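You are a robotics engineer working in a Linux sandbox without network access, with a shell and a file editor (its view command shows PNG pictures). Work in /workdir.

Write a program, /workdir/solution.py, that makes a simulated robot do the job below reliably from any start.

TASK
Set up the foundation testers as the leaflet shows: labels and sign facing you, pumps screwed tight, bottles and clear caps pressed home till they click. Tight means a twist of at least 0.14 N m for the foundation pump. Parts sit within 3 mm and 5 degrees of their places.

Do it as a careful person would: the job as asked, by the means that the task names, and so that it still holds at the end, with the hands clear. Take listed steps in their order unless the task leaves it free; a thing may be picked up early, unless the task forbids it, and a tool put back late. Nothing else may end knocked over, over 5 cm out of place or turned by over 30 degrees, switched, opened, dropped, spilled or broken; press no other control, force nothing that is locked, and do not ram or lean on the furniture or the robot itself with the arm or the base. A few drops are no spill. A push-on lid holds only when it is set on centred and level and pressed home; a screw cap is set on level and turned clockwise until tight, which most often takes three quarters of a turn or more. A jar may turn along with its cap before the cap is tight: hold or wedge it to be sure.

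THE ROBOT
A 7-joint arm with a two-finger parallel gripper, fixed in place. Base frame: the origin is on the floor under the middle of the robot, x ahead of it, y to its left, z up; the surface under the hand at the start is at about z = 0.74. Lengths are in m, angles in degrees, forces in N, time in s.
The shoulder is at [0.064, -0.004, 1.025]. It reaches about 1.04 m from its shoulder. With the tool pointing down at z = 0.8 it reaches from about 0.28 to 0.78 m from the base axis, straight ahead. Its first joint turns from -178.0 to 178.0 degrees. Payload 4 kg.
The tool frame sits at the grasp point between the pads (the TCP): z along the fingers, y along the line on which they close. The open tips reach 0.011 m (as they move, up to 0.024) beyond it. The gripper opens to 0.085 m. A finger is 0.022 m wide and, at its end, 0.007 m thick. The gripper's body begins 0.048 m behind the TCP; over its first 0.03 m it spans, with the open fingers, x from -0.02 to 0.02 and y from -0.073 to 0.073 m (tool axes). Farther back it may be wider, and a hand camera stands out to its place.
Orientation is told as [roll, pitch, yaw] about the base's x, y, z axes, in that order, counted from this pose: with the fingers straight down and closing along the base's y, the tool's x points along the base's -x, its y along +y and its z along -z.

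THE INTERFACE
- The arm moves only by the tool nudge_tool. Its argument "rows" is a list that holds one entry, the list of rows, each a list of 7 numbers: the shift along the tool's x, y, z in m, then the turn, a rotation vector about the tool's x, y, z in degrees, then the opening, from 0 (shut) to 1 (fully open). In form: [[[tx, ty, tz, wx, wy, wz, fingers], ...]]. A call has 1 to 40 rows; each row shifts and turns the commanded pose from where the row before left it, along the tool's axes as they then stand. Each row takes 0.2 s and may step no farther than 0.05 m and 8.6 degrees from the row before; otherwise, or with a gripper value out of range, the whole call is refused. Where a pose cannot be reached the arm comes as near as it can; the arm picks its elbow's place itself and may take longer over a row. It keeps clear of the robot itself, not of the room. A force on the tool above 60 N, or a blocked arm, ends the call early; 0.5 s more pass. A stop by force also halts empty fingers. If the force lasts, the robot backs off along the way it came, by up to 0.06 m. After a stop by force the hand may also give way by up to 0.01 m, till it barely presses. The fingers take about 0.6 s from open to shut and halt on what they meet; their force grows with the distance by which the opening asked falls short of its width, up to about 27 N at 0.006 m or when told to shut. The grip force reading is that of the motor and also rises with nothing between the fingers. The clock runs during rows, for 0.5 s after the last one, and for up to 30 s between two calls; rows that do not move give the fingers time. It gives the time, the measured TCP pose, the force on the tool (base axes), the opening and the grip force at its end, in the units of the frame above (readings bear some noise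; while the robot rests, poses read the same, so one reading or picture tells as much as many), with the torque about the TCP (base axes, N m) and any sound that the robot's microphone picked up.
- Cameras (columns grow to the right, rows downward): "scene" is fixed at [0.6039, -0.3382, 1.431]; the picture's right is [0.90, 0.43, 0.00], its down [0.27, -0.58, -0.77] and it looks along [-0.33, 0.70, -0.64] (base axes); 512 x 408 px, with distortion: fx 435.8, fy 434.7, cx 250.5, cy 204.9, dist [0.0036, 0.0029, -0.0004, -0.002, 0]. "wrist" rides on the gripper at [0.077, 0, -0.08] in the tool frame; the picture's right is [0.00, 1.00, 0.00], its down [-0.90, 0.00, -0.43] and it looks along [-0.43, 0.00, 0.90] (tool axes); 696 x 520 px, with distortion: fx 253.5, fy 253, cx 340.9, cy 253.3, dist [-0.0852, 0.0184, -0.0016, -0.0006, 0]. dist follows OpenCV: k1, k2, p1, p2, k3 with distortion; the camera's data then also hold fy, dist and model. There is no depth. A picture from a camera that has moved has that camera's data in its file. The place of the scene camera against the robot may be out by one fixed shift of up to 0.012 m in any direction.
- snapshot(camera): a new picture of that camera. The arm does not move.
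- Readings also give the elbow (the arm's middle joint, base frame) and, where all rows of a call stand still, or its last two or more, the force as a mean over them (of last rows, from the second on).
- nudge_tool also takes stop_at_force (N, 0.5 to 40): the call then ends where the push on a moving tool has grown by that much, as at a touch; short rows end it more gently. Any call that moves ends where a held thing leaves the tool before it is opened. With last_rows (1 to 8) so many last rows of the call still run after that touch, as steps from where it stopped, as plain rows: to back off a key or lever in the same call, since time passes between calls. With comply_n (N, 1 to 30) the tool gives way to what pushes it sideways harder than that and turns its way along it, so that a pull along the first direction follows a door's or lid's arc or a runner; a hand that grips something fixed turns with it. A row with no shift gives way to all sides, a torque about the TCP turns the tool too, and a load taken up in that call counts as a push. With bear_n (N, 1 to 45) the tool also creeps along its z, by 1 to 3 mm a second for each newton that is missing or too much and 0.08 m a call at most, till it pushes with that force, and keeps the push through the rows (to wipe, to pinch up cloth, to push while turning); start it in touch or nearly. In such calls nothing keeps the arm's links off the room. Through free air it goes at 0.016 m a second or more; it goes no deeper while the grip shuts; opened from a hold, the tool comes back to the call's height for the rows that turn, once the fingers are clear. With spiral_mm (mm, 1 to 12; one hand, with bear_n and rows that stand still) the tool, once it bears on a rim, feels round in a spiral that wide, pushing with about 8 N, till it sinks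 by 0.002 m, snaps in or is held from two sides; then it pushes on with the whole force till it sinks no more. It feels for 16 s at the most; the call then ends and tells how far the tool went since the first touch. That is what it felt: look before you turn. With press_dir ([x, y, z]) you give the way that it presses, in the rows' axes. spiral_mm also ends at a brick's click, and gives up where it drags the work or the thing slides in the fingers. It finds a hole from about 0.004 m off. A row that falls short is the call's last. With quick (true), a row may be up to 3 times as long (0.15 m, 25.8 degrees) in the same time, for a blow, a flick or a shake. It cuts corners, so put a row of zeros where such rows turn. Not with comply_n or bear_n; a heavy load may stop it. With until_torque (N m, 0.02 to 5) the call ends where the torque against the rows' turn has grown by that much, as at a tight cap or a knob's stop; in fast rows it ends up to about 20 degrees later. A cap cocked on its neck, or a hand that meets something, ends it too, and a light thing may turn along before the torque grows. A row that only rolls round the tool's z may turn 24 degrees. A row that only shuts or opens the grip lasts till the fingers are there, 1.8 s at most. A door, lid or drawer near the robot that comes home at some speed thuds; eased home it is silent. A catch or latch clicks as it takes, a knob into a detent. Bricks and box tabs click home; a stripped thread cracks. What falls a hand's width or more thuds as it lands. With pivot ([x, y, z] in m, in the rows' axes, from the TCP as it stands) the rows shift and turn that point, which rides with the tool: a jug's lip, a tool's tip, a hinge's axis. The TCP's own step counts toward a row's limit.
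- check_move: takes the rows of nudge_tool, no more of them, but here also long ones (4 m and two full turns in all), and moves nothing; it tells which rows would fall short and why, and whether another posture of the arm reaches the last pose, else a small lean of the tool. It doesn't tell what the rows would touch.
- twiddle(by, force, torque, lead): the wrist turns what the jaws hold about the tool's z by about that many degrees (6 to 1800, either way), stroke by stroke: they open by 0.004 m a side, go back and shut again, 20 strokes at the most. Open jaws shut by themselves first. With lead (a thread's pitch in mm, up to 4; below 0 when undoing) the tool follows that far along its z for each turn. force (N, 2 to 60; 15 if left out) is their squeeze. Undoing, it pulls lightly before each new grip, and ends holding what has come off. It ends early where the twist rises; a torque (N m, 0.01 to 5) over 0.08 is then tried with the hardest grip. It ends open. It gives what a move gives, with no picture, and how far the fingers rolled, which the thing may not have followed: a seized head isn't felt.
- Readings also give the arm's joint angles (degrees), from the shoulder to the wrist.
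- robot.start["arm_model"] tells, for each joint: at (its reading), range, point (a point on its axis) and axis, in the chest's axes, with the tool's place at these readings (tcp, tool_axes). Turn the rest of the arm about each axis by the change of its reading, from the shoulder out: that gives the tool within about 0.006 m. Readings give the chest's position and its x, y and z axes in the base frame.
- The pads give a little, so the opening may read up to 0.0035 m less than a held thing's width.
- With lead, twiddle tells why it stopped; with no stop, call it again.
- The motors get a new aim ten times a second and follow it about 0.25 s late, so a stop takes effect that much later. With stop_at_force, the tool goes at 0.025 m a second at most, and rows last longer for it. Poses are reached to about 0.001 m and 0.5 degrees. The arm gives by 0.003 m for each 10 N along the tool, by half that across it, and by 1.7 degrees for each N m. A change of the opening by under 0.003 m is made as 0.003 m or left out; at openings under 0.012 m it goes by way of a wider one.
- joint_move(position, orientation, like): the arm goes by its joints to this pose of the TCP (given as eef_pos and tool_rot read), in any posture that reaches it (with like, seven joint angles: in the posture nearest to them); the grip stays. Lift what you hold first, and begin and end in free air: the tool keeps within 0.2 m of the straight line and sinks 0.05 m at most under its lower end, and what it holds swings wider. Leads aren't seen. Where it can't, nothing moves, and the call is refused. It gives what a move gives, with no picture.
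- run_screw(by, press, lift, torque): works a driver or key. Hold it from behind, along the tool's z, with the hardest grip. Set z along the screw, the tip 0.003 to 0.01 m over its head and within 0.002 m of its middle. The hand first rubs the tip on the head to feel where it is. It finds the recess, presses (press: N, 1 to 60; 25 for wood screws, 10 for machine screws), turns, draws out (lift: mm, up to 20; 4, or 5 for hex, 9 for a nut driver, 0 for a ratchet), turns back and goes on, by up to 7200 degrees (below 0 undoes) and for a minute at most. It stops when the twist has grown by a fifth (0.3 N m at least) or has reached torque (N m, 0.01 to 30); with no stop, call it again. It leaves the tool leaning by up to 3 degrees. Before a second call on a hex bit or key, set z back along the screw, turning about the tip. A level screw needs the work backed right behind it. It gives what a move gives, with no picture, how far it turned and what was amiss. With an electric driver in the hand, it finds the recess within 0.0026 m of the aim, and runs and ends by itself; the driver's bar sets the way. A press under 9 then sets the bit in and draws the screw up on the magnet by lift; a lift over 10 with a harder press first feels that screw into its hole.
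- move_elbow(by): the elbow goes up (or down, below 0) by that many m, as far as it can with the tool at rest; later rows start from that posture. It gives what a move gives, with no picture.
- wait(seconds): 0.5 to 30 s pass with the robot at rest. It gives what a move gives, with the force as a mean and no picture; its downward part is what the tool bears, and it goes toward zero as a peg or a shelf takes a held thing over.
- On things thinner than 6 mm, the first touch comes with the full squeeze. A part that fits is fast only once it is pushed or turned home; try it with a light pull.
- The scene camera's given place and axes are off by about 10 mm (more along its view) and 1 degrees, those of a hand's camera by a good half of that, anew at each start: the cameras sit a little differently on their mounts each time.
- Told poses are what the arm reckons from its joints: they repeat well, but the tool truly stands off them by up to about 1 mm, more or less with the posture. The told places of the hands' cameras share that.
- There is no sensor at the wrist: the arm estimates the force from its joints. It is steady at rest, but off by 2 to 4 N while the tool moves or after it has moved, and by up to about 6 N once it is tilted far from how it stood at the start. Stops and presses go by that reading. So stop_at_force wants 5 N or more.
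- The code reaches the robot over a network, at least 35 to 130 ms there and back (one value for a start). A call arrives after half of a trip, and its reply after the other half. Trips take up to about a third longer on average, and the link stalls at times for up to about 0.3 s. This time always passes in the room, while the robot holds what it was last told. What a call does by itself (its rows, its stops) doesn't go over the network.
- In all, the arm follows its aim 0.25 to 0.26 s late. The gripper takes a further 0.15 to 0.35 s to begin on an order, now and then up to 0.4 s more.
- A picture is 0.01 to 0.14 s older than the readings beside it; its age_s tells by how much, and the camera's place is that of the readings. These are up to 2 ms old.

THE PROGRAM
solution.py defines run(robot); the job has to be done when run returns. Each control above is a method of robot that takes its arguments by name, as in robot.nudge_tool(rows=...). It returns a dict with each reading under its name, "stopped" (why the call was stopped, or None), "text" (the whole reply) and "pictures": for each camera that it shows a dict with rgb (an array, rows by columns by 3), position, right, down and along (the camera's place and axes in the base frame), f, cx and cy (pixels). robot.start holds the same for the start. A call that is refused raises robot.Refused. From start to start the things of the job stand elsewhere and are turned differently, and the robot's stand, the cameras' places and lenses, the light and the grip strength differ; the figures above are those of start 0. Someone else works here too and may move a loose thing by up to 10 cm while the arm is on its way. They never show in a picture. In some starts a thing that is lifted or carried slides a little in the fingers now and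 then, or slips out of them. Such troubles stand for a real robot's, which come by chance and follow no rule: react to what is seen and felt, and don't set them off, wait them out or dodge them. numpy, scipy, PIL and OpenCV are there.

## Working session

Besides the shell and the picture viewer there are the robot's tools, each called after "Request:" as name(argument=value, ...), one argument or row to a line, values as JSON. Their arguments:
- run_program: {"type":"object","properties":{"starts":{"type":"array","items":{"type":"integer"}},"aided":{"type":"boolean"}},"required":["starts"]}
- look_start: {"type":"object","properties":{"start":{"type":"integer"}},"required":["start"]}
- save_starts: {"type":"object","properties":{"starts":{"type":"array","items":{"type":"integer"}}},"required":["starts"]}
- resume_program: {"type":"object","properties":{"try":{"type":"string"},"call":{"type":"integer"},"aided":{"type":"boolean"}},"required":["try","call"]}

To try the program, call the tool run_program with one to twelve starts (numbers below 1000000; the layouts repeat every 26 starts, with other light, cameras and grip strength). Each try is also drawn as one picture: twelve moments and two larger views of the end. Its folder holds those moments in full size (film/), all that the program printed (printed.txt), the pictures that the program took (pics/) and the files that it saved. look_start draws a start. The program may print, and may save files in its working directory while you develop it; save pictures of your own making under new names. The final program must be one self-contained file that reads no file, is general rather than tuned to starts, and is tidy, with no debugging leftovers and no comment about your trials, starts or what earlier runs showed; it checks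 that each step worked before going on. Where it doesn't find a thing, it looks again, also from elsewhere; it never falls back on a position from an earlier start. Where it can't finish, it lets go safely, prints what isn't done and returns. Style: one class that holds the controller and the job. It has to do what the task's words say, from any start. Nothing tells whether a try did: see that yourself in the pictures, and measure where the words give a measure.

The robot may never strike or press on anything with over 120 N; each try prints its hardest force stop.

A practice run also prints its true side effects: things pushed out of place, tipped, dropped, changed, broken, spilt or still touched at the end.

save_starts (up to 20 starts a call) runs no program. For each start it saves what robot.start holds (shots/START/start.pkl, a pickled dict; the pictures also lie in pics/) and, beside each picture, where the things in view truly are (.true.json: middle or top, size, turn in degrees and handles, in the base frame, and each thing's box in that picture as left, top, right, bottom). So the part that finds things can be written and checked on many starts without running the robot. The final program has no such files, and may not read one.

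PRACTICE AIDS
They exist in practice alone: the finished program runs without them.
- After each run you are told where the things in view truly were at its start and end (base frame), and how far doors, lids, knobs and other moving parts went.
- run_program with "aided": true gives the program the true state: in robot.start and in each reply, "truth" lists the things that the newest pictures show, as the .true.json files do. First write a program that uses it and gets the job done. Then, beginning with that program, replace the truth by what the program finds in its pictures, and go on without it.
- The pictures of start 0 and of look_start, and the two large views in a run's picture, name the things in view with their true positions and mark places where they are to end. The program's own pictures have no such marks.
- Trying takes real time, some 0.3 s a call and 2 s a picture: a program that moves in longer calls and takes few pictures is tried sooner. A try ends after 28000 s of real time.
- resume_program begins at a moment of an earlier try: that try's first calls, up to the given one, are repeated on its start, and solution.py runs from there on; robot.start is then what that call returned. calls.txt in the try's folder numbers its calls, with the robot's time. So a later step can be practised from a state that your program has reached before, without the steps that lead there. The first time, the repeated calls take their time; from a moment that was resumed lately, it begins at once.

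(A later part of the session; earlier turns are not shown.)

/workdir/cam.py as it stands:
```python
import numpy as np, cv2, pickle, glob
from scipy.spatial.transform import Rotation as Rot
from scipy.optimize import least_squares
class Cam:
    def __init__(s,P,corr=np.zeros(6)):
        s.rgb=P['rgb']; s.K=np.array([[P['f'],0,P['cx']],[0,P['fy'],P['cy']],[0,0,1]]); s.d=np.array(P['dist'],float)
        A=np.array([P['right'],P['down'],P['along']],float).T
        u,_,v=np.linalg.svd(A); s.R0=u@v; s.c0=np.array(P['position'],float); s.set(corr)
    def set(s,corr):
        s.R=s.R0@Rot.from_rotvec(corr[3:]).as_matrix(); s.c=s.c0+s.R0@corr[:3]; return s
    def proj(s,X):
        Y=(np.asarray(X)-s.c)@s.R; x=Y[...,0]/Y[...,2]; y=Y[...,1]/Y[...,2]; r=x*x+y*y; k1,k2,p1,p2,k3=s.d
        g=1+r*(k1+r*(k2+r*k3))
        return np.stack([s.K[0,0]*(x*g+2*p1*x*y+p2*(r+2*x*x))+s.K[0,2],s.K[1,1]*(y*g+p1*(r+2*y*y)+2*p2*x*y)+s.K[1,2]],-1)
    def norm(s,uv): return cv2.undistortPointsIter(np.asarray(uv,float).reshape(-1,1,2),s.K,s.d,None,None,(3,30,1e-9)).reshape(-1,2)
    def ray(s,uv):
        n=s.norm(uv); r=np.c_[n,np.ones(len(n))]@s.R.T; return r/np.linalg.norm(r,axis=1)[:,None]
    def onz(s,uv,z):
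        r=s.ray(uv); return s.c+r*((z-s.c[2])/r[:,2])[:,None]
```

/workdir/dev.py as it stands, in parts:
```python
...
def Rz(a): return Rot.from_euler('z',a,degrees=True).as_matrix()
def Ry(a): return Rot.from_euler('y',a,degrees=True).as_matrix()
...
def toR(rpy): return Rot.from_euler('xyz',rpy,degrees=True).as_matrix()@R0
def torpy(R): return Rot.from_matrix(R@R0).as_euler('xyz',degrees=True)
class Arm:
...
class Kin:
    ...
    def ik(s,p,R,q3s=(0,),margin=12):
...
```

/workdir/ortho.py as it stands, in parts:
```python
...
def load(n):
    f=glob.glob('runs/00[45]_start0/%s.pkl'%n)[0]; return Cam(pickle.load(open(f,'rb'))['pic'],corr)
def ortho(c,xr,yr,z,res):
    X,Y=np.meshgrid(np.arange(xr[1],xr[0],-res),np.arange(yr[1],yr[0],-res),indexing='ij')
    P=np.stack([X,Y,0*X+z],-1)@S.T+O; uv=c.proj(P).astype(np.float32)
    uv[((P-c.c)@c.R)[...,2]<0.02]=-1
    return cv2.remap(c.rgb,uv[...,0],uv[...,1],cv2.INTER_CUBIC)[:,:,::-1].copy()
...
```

```bash
cd /workdir && cat > fit1.py <<'E'
from ortho import *
from scipy.ndimage import map_coordinates, gaussian_filter1d
from scipy.signal import find_peaks
v=np.load('tray0.npy'); q=v[:7]; x=v[7:]
R=Rot.from_euler('z',q[2]).as_matrix(); T=np.r_[q[:2],0.74]
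for n in ('c1','tray0','tray1','c7','c8','c2'):
    c=load(n).set(x); g=c.rgb.astype(float).mean(2)
    print(n,np.round((c.c-T)@R,3))
    def prof(ax,t,o):
        P=np.zeros((len(t),len(o),3)); P[...,ax]=t[:,None]; P[...,1-ax]=o[None]; P[...,2]=q[5]
        uv=c.proj(P@R.T+T); p=map_coordinates(g,[uv[...,1],uv[...,0]],order=3).mean(1); d=gaussian_filter1d(p,3,order=1)
        k,_=find_peaks(abs(d),height=0.45,prominence=0.3); return ' '.join('%.1f(%+.0f)'%(t[i]*1000,d[i]*10) for i in k)
    print('  x:',prof(0,np.arange(-0.047,0.047,1e-4),np.arange(-0.008,0.008,5e-4)))
    print('  y:',prof(1,np.arange(-0.108,0.108,1e-4),np.arange(-0.02,0.0,5e-4)))
    print('  slot y:',prof(1,np.arange(-0.1,0.1,1e-4),np.arange(0.0295,0.0325,5e-4)))
E
python3 fit1.py
```

```text
c1 [-0.009 -0.032  0.23 ]
  x: -43.1(-35) -37.3(+15) -35.7(-54) -33.7(+49) -32.0(-51) -29.2(-22) -28.2(+23) -27.5(-6) -26.7(+24) 4.8(+5) 5.7(-44) 8.8(+49) 13.9(+11) 20.2(-23) 28.9(-48) 31.1(+15) 33.6(+61) 34.6(-5) 42.0(-10) 42.9(+39) 44.6(+6)
  y: -104.7(-101) -103.2(+7) -85.9(+21) -84.7(-40) -79.3(+19) -78.2(-6) -74.5(+5) -46.2(+39) -20.9(+18) -19.6(-114) -18.1(+11) 8.3(-11) 13.3(-10) 17.6(+15) 28.7(+14) 43.2(-9) 45.8(-34) 47.0(+114) 48.3(-10) 67.9(-30) 73.2(-9) 85.8(+99) 90.2(-5) 103.4(-20) 104.7(+102) 107.5(-81)
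  slot y: -82.1(+24) -81.0(-58) -79.2(-11) 81.7(+25) 87.8(+8) 99.3(-18)
tray0 [-0.062 -0.04   0.2  ]
  x: -46.5(-10) -45.8(+7) -45.2(-24) -44.5(+31) -43.7(-54) -42.6(+50) -35.6(-18) -33.8(+8) -31.2(-10) -29.7(+14) -0.1(-29) 1.2(+5) 5.5(+12) 7.8(+47) 12.2(-15) 27.5(+14) 29.1(-45) 30.6(+12) 33.0(+63) 34.7(-31) 36.7(-5) 42.8(+44)
  y: -105.0(-54) -84.6(-15) -78.9(-5) -47.8(+22) -21.2(+10) -19.9(-74) -18.3(-5) 7.7(-6) 11.5(-10) 16.2(+12) 18.2(+15) 46.3(+18) 66.2(-8) 70.2(-12) 85.4(+39) 87.0(-12) 104.6(+47)
  slot y: -81.0(-20) 81.1(+19)
tray1 [-0.061 -0.04   0.151]
  x: -46.7(-9) -46.0(+24) -45.2(-30) -44.5(+34) -43.7(-62) -42.3(+77) -35.2(-10) -30.4(-14) -29.5(+11) -3.7(+16) -2.6(-34) 7.4(+32) 10.2(-8) 26.6(-7) 27.5(+38) 28.5(-73) 29.7(+7) 33.3(+64) 34.6(-45) 42.9(+51)
  y: -104.5(-54) -82.3(-12) -77.8(+9) -77.0(-7) -47.4(+26) -19.7(-39) 9.4(-6) 16.4(+8) 18.0(+13) 46.0(+13) 46.9(-21) 61.1(-5) 64.8(+5) 65.8(-11) 80.4(+5) 83.3(+12) 85.6(+21) 87.0(-6) 103.5(-5) 104.8(+69)
  slot y: -97.2(-26) -91.3(+11) -80.6(-15) 21.1(+17) 27.2(+27) 34.8(-23) 81.2(+13)
c7 [-0.039  0.091  0.201]
  x: -42.8(-36) -29.3(-36) -27.9(+8) 1.4(+8) 2.7(-19) 5.8(+8) 8.1(+78) 9.3(-51) 27.7(+10) 29.0(-49) 30.4(+9) 33.4(+65) 34.8(-41) 41.6(-6) 43.0(+56)
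  y: -106.5(+7) -104.6(-56) -102.7(+11) -83.3(-16) -65.1(+16) -63.6(-8) -46.6(+15) -20.0(+14) -18.6(-29) -15.2(-5) -13.0(-6) -6.8(+19) -5.5(-5) 18.6(+22) 20.2(-6) 45.6(+6) 46.9(-20) 48.1(-17) 49.6(-14) 52.2(+17) 53.3(-7) 84.4(+32) 104.7(+127)
  slot y: -82.1(+18) -80.4(-33) -47.9(+5) -37.3(+6) -26.2(+5) 12.4(+5) 80.3(+31)
c8 [0.015 0.021 0.231]
  x: -43.0(-20) -35.4(+7) -34.1(-8) -29.0(-18) -25.2(-6) -24.2(+5) -19.0(+6) 7.2(-6) 8.3(+48) 9.4(-15) 11.3(+10) 17.9(-5) 28.9(-24) 30.9(+21) 32.0(-15) 33.9(+46) 35.1(-12) 42.8(+30)
  y: -107.8(+5) -107.0(-6) -104.6(-97) -102.8(+7) -87.2(+9) -85.9(-9) -84.0(-35) -81.2(-5) -74.3(+19) -70.1(+6) -47.4(-18) -46.1(+42) -44.8(-8) -40.7(+11) -32.3(-10) -20.1(+49) -18.9(-82) -14.4(+8) 19.4(+23) 35.2(+12) 44.9(+7) 46.2(-132) 47.4(+29) 73.2(-16) 78.1(-18) 85.4(+28) 93.2(+9) 103.8(-19) 104.7(+68) 106.1(+5)
  slot y: -83.2(-7) -81.9(+50) -80.7(-68) -78.1(-7) -71.8(+9) -40.6(+5) -35.1(-6) 2.3(+6) 11.4(+5) 13.2(+5) 14.8(-6) 31.6(+5) 49.1(+5) 66.1(-5) 69.0(-7) 71.5(-11) 76.1(-9) 81.0(+25) 96.1(+13)
c2 [ 0.006 -0.15   0.231]
  x: -43.1(-17) -37.4(-7) -35.4(+59) -33.5(-59) -31.9(+35) -30.4(-65) -27.8(+8) -26.4(-17) -25.1(+9) 6.4(-9) 8.1(+79) 9.5(-44) 27.6(-22) 29.0(+26) 30.4(-37) 33.9(+75) 35.2(-5) 36.3(+9) 42.0(-24) 43.4(+18)
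  y: -105.4(-8) -104.1(+34) -99.2(+9) -85.5(-98) -84.2(+53) -60.9(-16) -57.4(-21) -46.3(+26) -41.9(+14) -31.8(-10) -20.9(-8) -19.1(+59) -17.2(-8) -5.6(-11) 2.8(-14) 20.1(+71) 27.2(-16)
  slot y: -99.1(+15) -83.9(-11) -81.8(-29) -78.6(+9) -68.8(+6) -58.8(+6) -44.3(+5) -43.1(-5) -33.3(+6) -30.9(+5) 62.5(-5) 77.4(-9) 79.7(+6) 90.4(-8) 93.0(+8)
```

```bash
cd /workdir
python3 -c "
import numpy as np; print(np.load('tray0.npy'))"
cat >> dev.py <<'E'
class A2:
    def __init__(s,robot):
        s.r=robot; s.k=Kin(robot.start) if 'arm_model' in robot.start else pickle.load(open('/workdir/kin0.pkl','rb')); s.take(robot.start); s.cp=s.p.copy(); s.cR=s.R.copy(); s.g=min(1,robot.start['width']/0.085)
    def take(s,o):
        s.o=o; s.p=np.array(o['eef_pos']); s.R=toR(o['tool_rot']); return o
    def show(s,tag):
        o=s.o; extra=[l for l in o['text'].split('\n') if not l.startswith(('t:','eef','tool_rot','contact_f','wrist_t','width','gripper_f','joint','elbow','chest'))]
        print(tag,'t',o['t'],np.round(s.p,4),'err',np.round((s.p-s.cp)*1000,1),np.round(Rot.from_matrix(s.R@s.cR.T).as_rotvec(degrees=True),1),'F',o['contact_force'],'T',o['wrist_torque'],'w',o['width'],o['gripper_force'],extra)
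    def go(s,p,R=None,step=0.04,rs=8.0,tag='go',**k):
        p=np.array(p,float); R=s.cR if R is None else R
        rows=Arm.rows(s,p,R,s.g,step,rs,s.cp,s.cR)
        for i in range(0,len(rows),40):
            o=s.take(s.r.nudge_tool(rows=[rows[i:i+40]],**k))
        s.cp,s.cR=p,R; s.show(tag)
        if o['stopped'] or 'bear_n' in k: s.cp,s.cR=s.p.copy(),s.R.copy()
        return o
    def still(s,n=1,tag='still',**k):
        o=s.take(s.r.nudge_tool(rows=[[[0,0,0,0,0,0,s.g]]*n],**k)); s.show(tag)
        if o['stopped'] or 'bear_n' in k: s.cp,s.cR=s.p.copy(),s.R.copy()
    def grip(s,w): s.g=float(w/0.085); s.still(1,'grip')
    def jm(s,p,R):
        Q=s.k.ik(np.array(p),R,(0,-20,20,-40,40))
        c=np.abs(Q[:,2])+0.2*np.abs(Q[:,4])+0.15*np.abs(Q-s.o['joint angles']).sum(1)+2*np.maximum(0,25-abs(Q[:,5])); q=Q[c.argmin()]
        s.take(s.r.joint_move(position=[float(x) for x in p],orientation=[float(x) for x in torpy(R)],like=[float(x) for x in q]))
        s.cp,s.cR=np.array(p,float),R; s.show('jm %s'%np.round(q))
    def snap(s,name,cam='wrist',who=None):
        o=s.r.snapshot(camera=cam); P=o['pictures'][cam]
        pickle.dump(dict(pic=P,p=np.array(o['eef_pos']),R=toR(o['tool_rot']),truth=o.get('truth')),open(name+'.pkl','wb'))
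        cv2.imwrite(name+'.png',P['rgb'][:,:,::-1])
        L=[t for t in o.get('truth',[]) if who and who in t['name']]
        L.sort(key=lambda t:np.linalg.norm(s.p-t['centre']))
        if L: print('   ',name,{k:v for k,v in L[0].items() if k not in('box','size')}); return L[0]
Z=np.array([0,0,1.])
def hd(a): return np.array([np.cos(np.radians(a)),np.sin(np.radians(a)),0])
def lean(az,al,side=1):
    """tool leaning toward azimuth az by al; side=1 camera up"""
    d=hd(az); c,s_=np.cos(np.radians(al)),np.sin(np.radians(al)); z=-c*Z-s_*d; x=side*(s_*Z-c*d); return np.c_[x,np.cross(z,x),z]
E
python3 -c "
import pickle
exec(open('dev.py').read())
d=pickle.load(open('shots/0/start.pkl','rb')); pickle.dump({k:v for k,v in d.items() if k!='pictures'},open('start0.pkl','wb'))
k=Kin(d)
for az in range(0,360,30): print(az,np.round(k.ik(np.array([0.53,0.15,0.88]),lean(az,45,-1),(0,))).tolist())
"
sed -i "s#Kin(robot.start) if 'arm_model' in robot.start else pickle.load(open('/workdir/kin0.pkl','rb'))#Kin(robot.start if 'arm_model' in robot.start else pickle.load(open('/workdir/start0.pkl','rb')))#" dev.py
cat > explore3.py <<'E'
def run(robot):
    a=A2(robot)
    S=Rz(45); O=np.array([0.5518,0.1697,0.74]); W=lambda x,y,z:O+S@np.array([x,y,z])
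    TR=lambda x,y,z:W(0.0354+x,0.2364+y,z)
    c=np.array([0.376,0.172,0.758]); az=-132
    g=c+hd(az)*0.012; R=lean(az,45); back=0.016
    p=g-back*R[:,2]
    a.grip(0.06)
    a.jm(p+0.1*Z,R); a.snap('b0',who='mocha'); a.go(p-0.04*R[:,2]); a.go(p,step=0.01); a.snap('b1',who='mocha'); a.grip(0); a.snap('b2',who='mocha')
    a.go(p+0.15*Z); a.snap('b3',who='mocha')
    R2=lean(270,45,-1); g2=W(-0.03,0,0.062+0.0405+0.012); p2=g2-back*R2[:,2]
    a.jm(p2+0.06*Z,R2); a.snap('b4',who='mocha'); a.snap('b4s','scene')
    a.go(p2+0.006*Z); a.go(p2-0.006*Z,step=0.002,stop_at_force=6); a.still(3); a.snap('b5',who='mocha'); a.grip(0.06); a.snap('b6',who='mocha')
    a.go(a.cp-0.05*R2[:,2]); a.snap('b7',who='mocha'); a.go(a.cp+0.08*Z); a.grip(0.085)
    top=W(-0.03,0,0.062+0.081)
    for i,az in enumerate((0,90,180,270)):
        a.jm(top+0.04*Z-0.02*hd(az),lean(az+180,0)); t=a.snap('b8_%d'%i,who='mocha')
E
cat dev.py explore3.py > solution.py
```

```text
[ 4.09678137e-01  3.61915402e-01  7.87061336e-01  2.09360842e-01
  8.56453026e-02  2.98537526e-02  4.59638475e-02 -4.06132430e-03
  1.16134254e-03 -6.75206788e-04 -9.72502711e-03  7.97264136e-03
  1.79597137e-03]
0 []
30 []
60 []
90 [[38.0, 53.0, 0.0, 71.0, -146.0, -88.0, -139.0], [38.0, 53.0, 0.0, 71.0, 34.0, 88.0, 41.0]]
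120 [[43.0, 43.0, 0.0, 96.0, -131.0, -65.0, -135.0], [43.0, 43.0, 0.0, 95.0, 49.0, 65.0, 46.0]]
150 [[43.0, 34.0, 0.0, 118.0, -102.0, -44.0, -139.0], [43.0, 34.0, 0.0, 118.0, 77.0, 44.0, 41.0]]
180 []
210 []
240 [[-6.0, 32.0, 0.0, 122.0, -85.0, 41.0, -38.0], [-6.0, 32.0, 0.0, 122.0, 95.0, -41.0, 141.0]]
270 [[-8.0, 41.0, 0.0, 100.0, -53.0, 61.0, -46.0], [-8.0, 41.0, 0.0, 100.0, 127.0, -61.0, 134.0]]
300 [[-4.0, 51.0, 0.0, 75.0, -36.0, 84.0, -42.0], [-4.0, 51.0, 0.0, 75.0, 144.0, -84.0, 138.0]]
330 []
```

Request:
run_program(
  starts=[0],
  aided=true,
)

```text
start 0: the program crashed; ended at 1 s after 1 calls; force stops 0; side effects: none; picture: runs/006_start0/film.png
truly, at the start (base frame, m): tester sign middle [0.312, 0.602, 0.824], turned -45.0 degrees; square ivory bottle middle [0.203, 0.49, 0.758], turned -69.0 degrees; foundation pump middle [0.501, 0.054, 0.753], turned -84.0 degrees; clear pump cap middle [0.331, 0.258, 0.756], turned 110.0 degrees; square honey bottle middle [0.232, 0.346, 0.758], turned 57.0 degrees; foundation pump middle [0.367, 0.296, 0.753], turned 13.0 degrees; clear pump cap middle [0.108, 0.41, 0.756], turned -159.0 degrees; square mocha bottle middle [0.376, 0.172, 0.758], turned -132.0 degrees; foundation pump middle [0.605, 0.109, 0.753], turned -54.0 degrees; clear pump cap middle [0.545, 0.274, 0.756], turned -104.0 degrees; pump rack middle [0.552, 0.17, 0.771], turned -45.0 degrees; leaflet middle [0.586, 0.536, 0.873], turned -45.0 degrees; sign rest middle [0.311, 0.601, 0.753], turned -45.0 degrees; grooved post middle [0.646, -0.001, 0.834], turned -45.0 degrees
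truly, at the end (base frame, m): tester sign middle [0.312, 0.602, 0.824], turned -45.0 degrees; square ivory bottle middle [0.203, 0.49, 0.758], turned -69.0 degrees; foundation pump middle [0.501, 0.054, 0.753], turned -84.0 degrees; clear pump cap middle [0.331, 0.258, 0.756], turned 110.0 degrees; square honey bottle middle [0.232, 0.346, 0.758], turned 57.0 degrees; foundation pump middle [0.367, 0.296, 0.753], turned 13.0 degrees; clear pump cap middle [0.108, 0.41, 0.756], turned -159.0 degrees; square mocha bottle middle [0.376, 0.172, 0.758], turned -132.0 degrees; foundation pump middle [0.605, 0.109, 0.753], turned -54.0 degrees; clear pump cap middle [0.545, 0.274, 0.756], turned -104.0 degrees; pump rack middle [0.552, 0.17, 0.771], turned -45.0 degrees; leaflet middle [0.586, 0.536, 0.873], turned -45.0 degrees; sign rest middle [0.311, 0.601, 0.753], turned -45.0 degrees; grooved post middle [0.646, -0.001, 0.834], turned -45.0 degrees
grip t 1.1 [0.3548 0.2924 0.9918] err [0.1 0.  0. ] [0. 0. 0.] F [0.1, 0.0, -0.1] T [0.0, 0.0, -0.01] w 0.0604 0.1 ['mean force: [-0.01, -0.05, -0.02]']
Traceback (most recent call last):
  File "solution.py", line 113, in run
    a.jm(p+0.1*Z,R); a.snap('b0',who='mocha'); a.go(p-0.04*R[:,2]); a.go(p,step=0.01); a.snap('b1',who='mocha'); a.grip(0); a.snap('b2',who='mocha')
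    ~~~~^^^^^^^^^^^
  File "solution.py", line 90, in jm
    c=np.abs(Q[:,2])+0.2*np.abs(Q[:,4])+0.15*np.abs(Q-s.o['joint angles']).sum(1)+2*np.maximum(0,25-abs(Q[:,5])); q=Q[c.argmin()]
                                                                                                                      ~~~~~~~~^^
ValueError: attempt to get argmin of an empty sequence
```

```bash
cd /workdir && cat > coarse.py <<'E'
def chroma(rgb):
    f=cv2.GaussianBlur(rgb.astype(np.float32),(0,0),0.7)
    return np.log((f[...,2]+12)/(f[...,0]+12))
def find_tray(cams):
    res=0.004; gx=np.arange(-0.3,1.0,res); gy=np.arange(-0.9,1.0,res)
    X,Y=np.meshgrid(gx,gy,indexing='ij'); P=np.stack([X,Y,0*X+0.76],-1)
    best=(-1,)
    for c in cams:
        ch=chroma(c.rgb); lv=np.percentile(ch,95); blue=ch>max(0.2,0.6*lv)
        g=c.rgb.mean(2); dark=(g<0.8*np.median(g[blue]))&~blue
        uv=c.proj(P).astype(np.float32); Yc=(P-c.c)@c.R; uv[(Yc[...,2]<0.02)|(np.hypot(Yc[...,0],Yc[...,1])>1.9*Yc[...,2])]=-1
        B=cv2.remap(blue.astype(np.float32),uv[...,0],uv[...,1],1); D=cv2.remap(dark.astype(np.float32),uv[...,0],uv[...,1],1)
        u,v=np.meshgrid(*[np.arange(-40,41)*res]*2,indexing='ij')
        for a in range(-90,90,5):
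            x=u*np.cos(np.radians(a))+v*np.sin(np.radians(a)); y=-u*np.sin(np.radians(a))+v*np.cos(np.radians(a))
            e=np.maximum(abs(x)-0.043,abs(y)-0.105)
            k1=(e<0).astype(np.float32); k2=((e>0.012)&(e<0.04)).astype(np.float32)
            s=cv2.filter2D(D,-1,k1/k1.sum())*cv2.filter2D(B,-1,k2/k2.sum())
            i=np.unravel_index(s.argmax(),s.shape)
            if s[i]>best[0]: best=(float(s[i]),gx[i[0]],gy[i[1]],a)
    s,x,y,a=best
    if np.cos(np.radians(a))*x+np.sin(np.radians(a))*y<0: a+=180
    return s,x,y,a
E
cat > t.py <<'E'
from cam import *
exec(open('coarse.py').read())
for s in range(26):
    d=pickle.load(open(f'shots/{s}/start.pkl','rb'))
    print(s,[np.round(find_tray([Cam(d['pictures'][c])]),3).tolist() for c in ('scene','wrist')])
E
time python3 t.py
```

```text
0 [[0.852, 0.404, 0.388, 45.0], [0.946, 0.408, 0.364, 45.0]]
1 [[0.77, 0.48, -0.224, 0.0], [0.845, 0.496, -0.24, 0.0]]
2 [[0.738, 0.572, 0.292, 45.0], [0.787, 0.56, 0.284, 45.0]]
3 [[0.715, 0.564, 0.252, 40.0], [0.642, 0.588, 0.264, 40.0]]
4 [[0.835, 0.456, 0.332, 40.0], [0.656, 0.448, 0.32, 50.0]]
5 [[0.846, 0.572, 0.344, 50.0], [0.488, 0.58, 0.32, 45.0]]
6 [[0.854, 0.556, 0.352, 45.0], [0.849, 0.552, 0.36, 40.0]]
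7 [[0.697, 0.512, 0.324, 45.0], [0.707, 0.52, 0.324, 45.0]]
8 [[0.823, 0.444, 0.348, 40.0], [0.688, 0.456, 0.32, 40.0]]
9 [[0.789, 0.588, 0.224, 45.0], [0.872, 0.584, 0.26, 45.0]]
10 [[0.873, 0.556, 0.312, 40.0], [0.917, 0.556, 0.284, 40.0]]
11 [[0.683, 0.504, 0.412, 45.0], [0.675, 0.528, 0.4, 45.0]]
12 [[0.75, 0.432, 0.36, 45.0], [0.637, 0.448, 0.328, 50.0]]
13 [[0.822, 0.472, 0.308, 45.0], [0.806, 0.456, 0.324, 40.0]]
14 [[0.794, 0.472, 0.308, 50.0], [0.817, 0.456, 0.324, 45.0]]
15 [[0.853, 0.512, 0.264, 45.0], [0.846, 0.52, 0.248, 45.0]]
16 [[0.691, 0.496, -0.3, 0.0], [0.819, 0.496, -0.232, -5.0]]
17 [[0.707, 0.516, 0.32, 45.0], [0.864, 0.528, 0.316, 40.0]]
18 [[0.812, 0.512, -0.18, -5.0], [0.667, 0.484, -0.188, 5.0]]
19 [[0.65, 0.408, 0.364, 45.0], [0.823, 0.452, 0.324, 45.0]]
20 [[0.67, 0.524, -0.172, 0.0], [0.836, 0.488, -0.2, 0.0]]
21 [[0.826, 0.472, 0.4, 45.0], [0.88, 0.472, 0.36, 45.0]]
22 [[0.845, 0.532, 0.272, 45.0], [0.524, 0.508, 0.248, 45.0]]
23 [[0.678, 0.468, 0.46, 45.0], [0.671, 0.5, 0.432, 45.0]]
24 [[0.75, 0.488, 0.4, 45.0], [0.819, 0.52, 0.388, 45.0]]
25 [[0.707, 0.624, 0.296, 45.0], [0.856, 0.624, 0.284, 45.0]]
real	0m27.402s
user	0m26.933s
sys	0m0.656s
```

```bash
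cd /workdir && cat > survey.py <<'E'
def run(robot):
    a=A2(robot)
    s,x,y,yaw=find_tray([Cam(robot.start['pictures']['scene'])])
    def view(name,cx,cy,h,az,tilt=0):
        R=Rz(yaw)@Rz(az)@Ry(tilt)@lean(180,0); c=np.array([x,y,0.74])+Rz(yaw)@[cx,cy,h]
        p=c-R@[0.077,0,-0.08]
        Q=a.k.ik(p,R,(0,))
        if not len(Q): print('no ik',name); return
        q=Q[abs(Q[:,4]).argmin()]
        try: a.take(robot.joint_move(position=p.tolist(),orientation=torpy(R).tolist(),like=q.tolist()))
        except robot.Refused as e: print(name,e); return
        o=robot.snapshot(camera='wrist'); P=o['pictures']['wrist']
        pickle.dump(dict(pic=P,p=np.array(o['eef_pos']),R=toR(o['tool_rot']),truth=o.get('truth')),open(name+'.pkl','wb'))
        return P
    P=view('v0',0.02,0,0.36,0)
    s,x,y,yaw=find_tray([Cam(P)]); print(s,x,y,yaw)
    view('v1',0.08,0.15,0.32,45); view('v2',-0.08,0.26,0.32,90); view('v3',0,0.02,0.30,100); view('v4',0,0.02,0.19,100)
    view('v5',0.01,0,0.18,0); view('v6',0,-0.02,0.19,-100);view('v7',0,-0.02,0.30,-100)
    view('v8',-0.08,-0.26,0.32,-90); view('v9',0.08,-0.2,0.32,-45); view('v10',-0.1,0,0.32,0)
E
cat dev.py cam.py coarse.py survey.py > solution.py
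```

```text
(no output)
```

Request:
run_program(
  starts=[0,1],
  aided=true,
)

```text
start 0: the program crashed; ended at 8 s after 2 calls; force stops 0; side effects: none; picture: runs/007_start0/film.png
truly, at the start (base frame, m): tester sign middle [0.312, 0.602, 0.824], turned -45.0 degrees; square ivory bottle middle [0.203, 0.49, 0.758], turned -69.0 degrees; foundation pump middle [0.501, 0.054, 0.753], turned -84.0 degrees; clear pump cap middle [0.331, 0.258, 0.756], turned 110.0 degrees; square honey bottle middle [0.232, 0.346, 0.758], turned 57.0 degrees; foundation pump middle [0.367, 0.296, 0.753], turned 13.0 degrees; clear pump cap middle [0.108, 0.41, 0.756], turned -159.0 degrees; square mocha bottle middle [0.376, 0.172, 0.758], turned -132.0 degrees; foundation pump middle [0.605, 0.109, 0.753], turned -54.0 degrees; clear pump cap middle [0.545, 0.274, 0.756], turned -104.0 degrees; pump rack middle [0.552, 0.17, 0.771], turned -45.0 degrees; leaflet middle [0.586, 0.536, 0.873], turned -45.0 degrees; sign rest middle [0.311, 0.601, 0.753], turned -45.0 degrees; grooved post middle [0.646, -0.001, 0.834], turned -45.0 degrees
truly, at the end (base frame, m): tester sign middle [0.312, 0.602, 0.824], turned -45.0 degrees; square ivory bottle middle [0.203, 0.49, 0.758], turned -69.0 degrees; foundation pump middle [0.501, 0.054, 0.753], turned -84.0 degrees; clear pump cap middle [0.331, 0.258, 0.756], turned 110.0 degrees; square honey bottle middle [0.232, 0.346, 0.758], turned 57.0 degrees; foundation pump middle [0.367, 0.296, 0.753], turned 13.0 degrees; clear pump cap middle [0.108, 0.41, 0.756], turned -159.0 degrees; square mocha bottle middle [0.376, 0.172, 0.758], turned -132.0 degrees; foundation pump middle [0.605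, 0.109, 0.753], turned -54.0 degrees; clear pump cap middle [0.545, 0.274, 0.756], turned -104.0 degrees; leaflet middle [0.586, 0.536, 0.873], turned -45.0 degrees; pump rack middle [0.552, 0.17, 0.771], turned -45.0 degrees; sign rest middle [0.311, 0.601, 0.753], turned -45.0 degrees
Traceback (most recent call last):
  File "solution.py", line 161, in run
    P=view('v0',0.02,0,0.36,0)
  File "solution.py", line 159, in view
    pickle.dump(dict(pic=P,p=np.array(o['eef_pos']),R=toR(o['tool_rot']),truth=o.get('truth')),open(name+'.pkl','wb'))
                                      ~^^^^^^^^^^^
KeyError: 'eef_pos'

start 1: the program crashed; ended at 11 s after 2 calls; force stops 0; side effects: none; picture: runs/007_start1/film.png
truly, at the start (base frame, m): tester sign middle [0.544, 0.005, 0.824], turned -89.0 degrees; square ivory bottle middle [0.604, -0.177, 0.758], turned -133.0 degrees; foundation pump middle [0.543, -0.371, 0.753], turned -98.0 degrees; clear pump cap middle [0.423, -0.341, 0.756], turned -168.0 degrees; square honey bottle middle [0.378, -0.156, 0.758], turned 162.0 degrees; foundation pump middle [0.318, -0.304, 0.753], turned -114.0 degrees; clear pump cap middle [0.309, -0.226, 0.756], turned -78.0 degrees; square mocha bottle middle [0.376, -0.037, 0.758], turned -114.0 degrees; foundation pump middle [0.586, -0.393, 0.753], turned -63.0 degrees; clear pump cap middle [0.329, -0.428, 0.756], turned 4.0 degrees; sign rest middle [0.543, 0.005, 0.753], turned -89.0 degrees; leaflet middle [0.744, -0.235, 0.873], turned -90.0 degrees
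truly, at the end (base frame, m): tester sign middle [0.544, 0.005, 0.824], turned -89.0 degrees; square ivory bottle middle [0.604, -0.177, 0.758], turned -133.0 degrees; foundation pump middle [0.543, -0.371, 0.753], turned -98.0 degrees; clear pump cap middle [0.423, -0.341, 0.756], turned -168.0 degrees; square honey bottle middle [0.378, -0.156, 0.758], turned 162.0 degrees; foundation pump middle [0.318, -0.304, 0.753], turned -114.0 degrees; clear pump cap middle [0.309, -0.226, 0.756], turned -78.0 degrees; square mocha bottle middle [0.376, -0.037, 0.758], turned -114.0 degrees; foundation pump middle [0.586, -0.393, 0.753], turned -63.0 degrees; clear pump cap middle [0.329, -0.428, 0.756], turned 4.0 degrees; pump rack middle [0.46, -0.47, 0.771], turned -90.0 degrees; leaflet middle [0.744, -0.235, 0.873], turned -90.0 degrees; sign rest middle [0.543, 0.005, 0.753], turned -89.0 degrees
Traceback (most recent call last):
  File "solution.py", line 161, in run
    P=view('v0',0.02,0,0.36,0)
  File "solution.py", line 159, in view
    pickle.dump(dict(pic=P,p=np.array(o['eef_pos']),R=toR(o['tool_rot']),truth=o.get('truth')),open(name+'.pkl','wb'))
                                      ~^^^^^^^^^^^
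KeyError: 'eef_pos'
```

```bash
cd /workdir && sed -i "s/p=np.array(o\['eef_pos'\]),R=toR(o\['tool_rot'\]),truth/p=a.p,R=a.R,truth/" survey.py && sed -i "s/p=np.array(o\['eef_pos'\]),R=toR(o\['tool_rot'\]),truth/p=s.p,R=s.R,truth/" dev.py && cat dev.py cam.py coarse.py survey.py > solution.py
```

```text
(no output)
```

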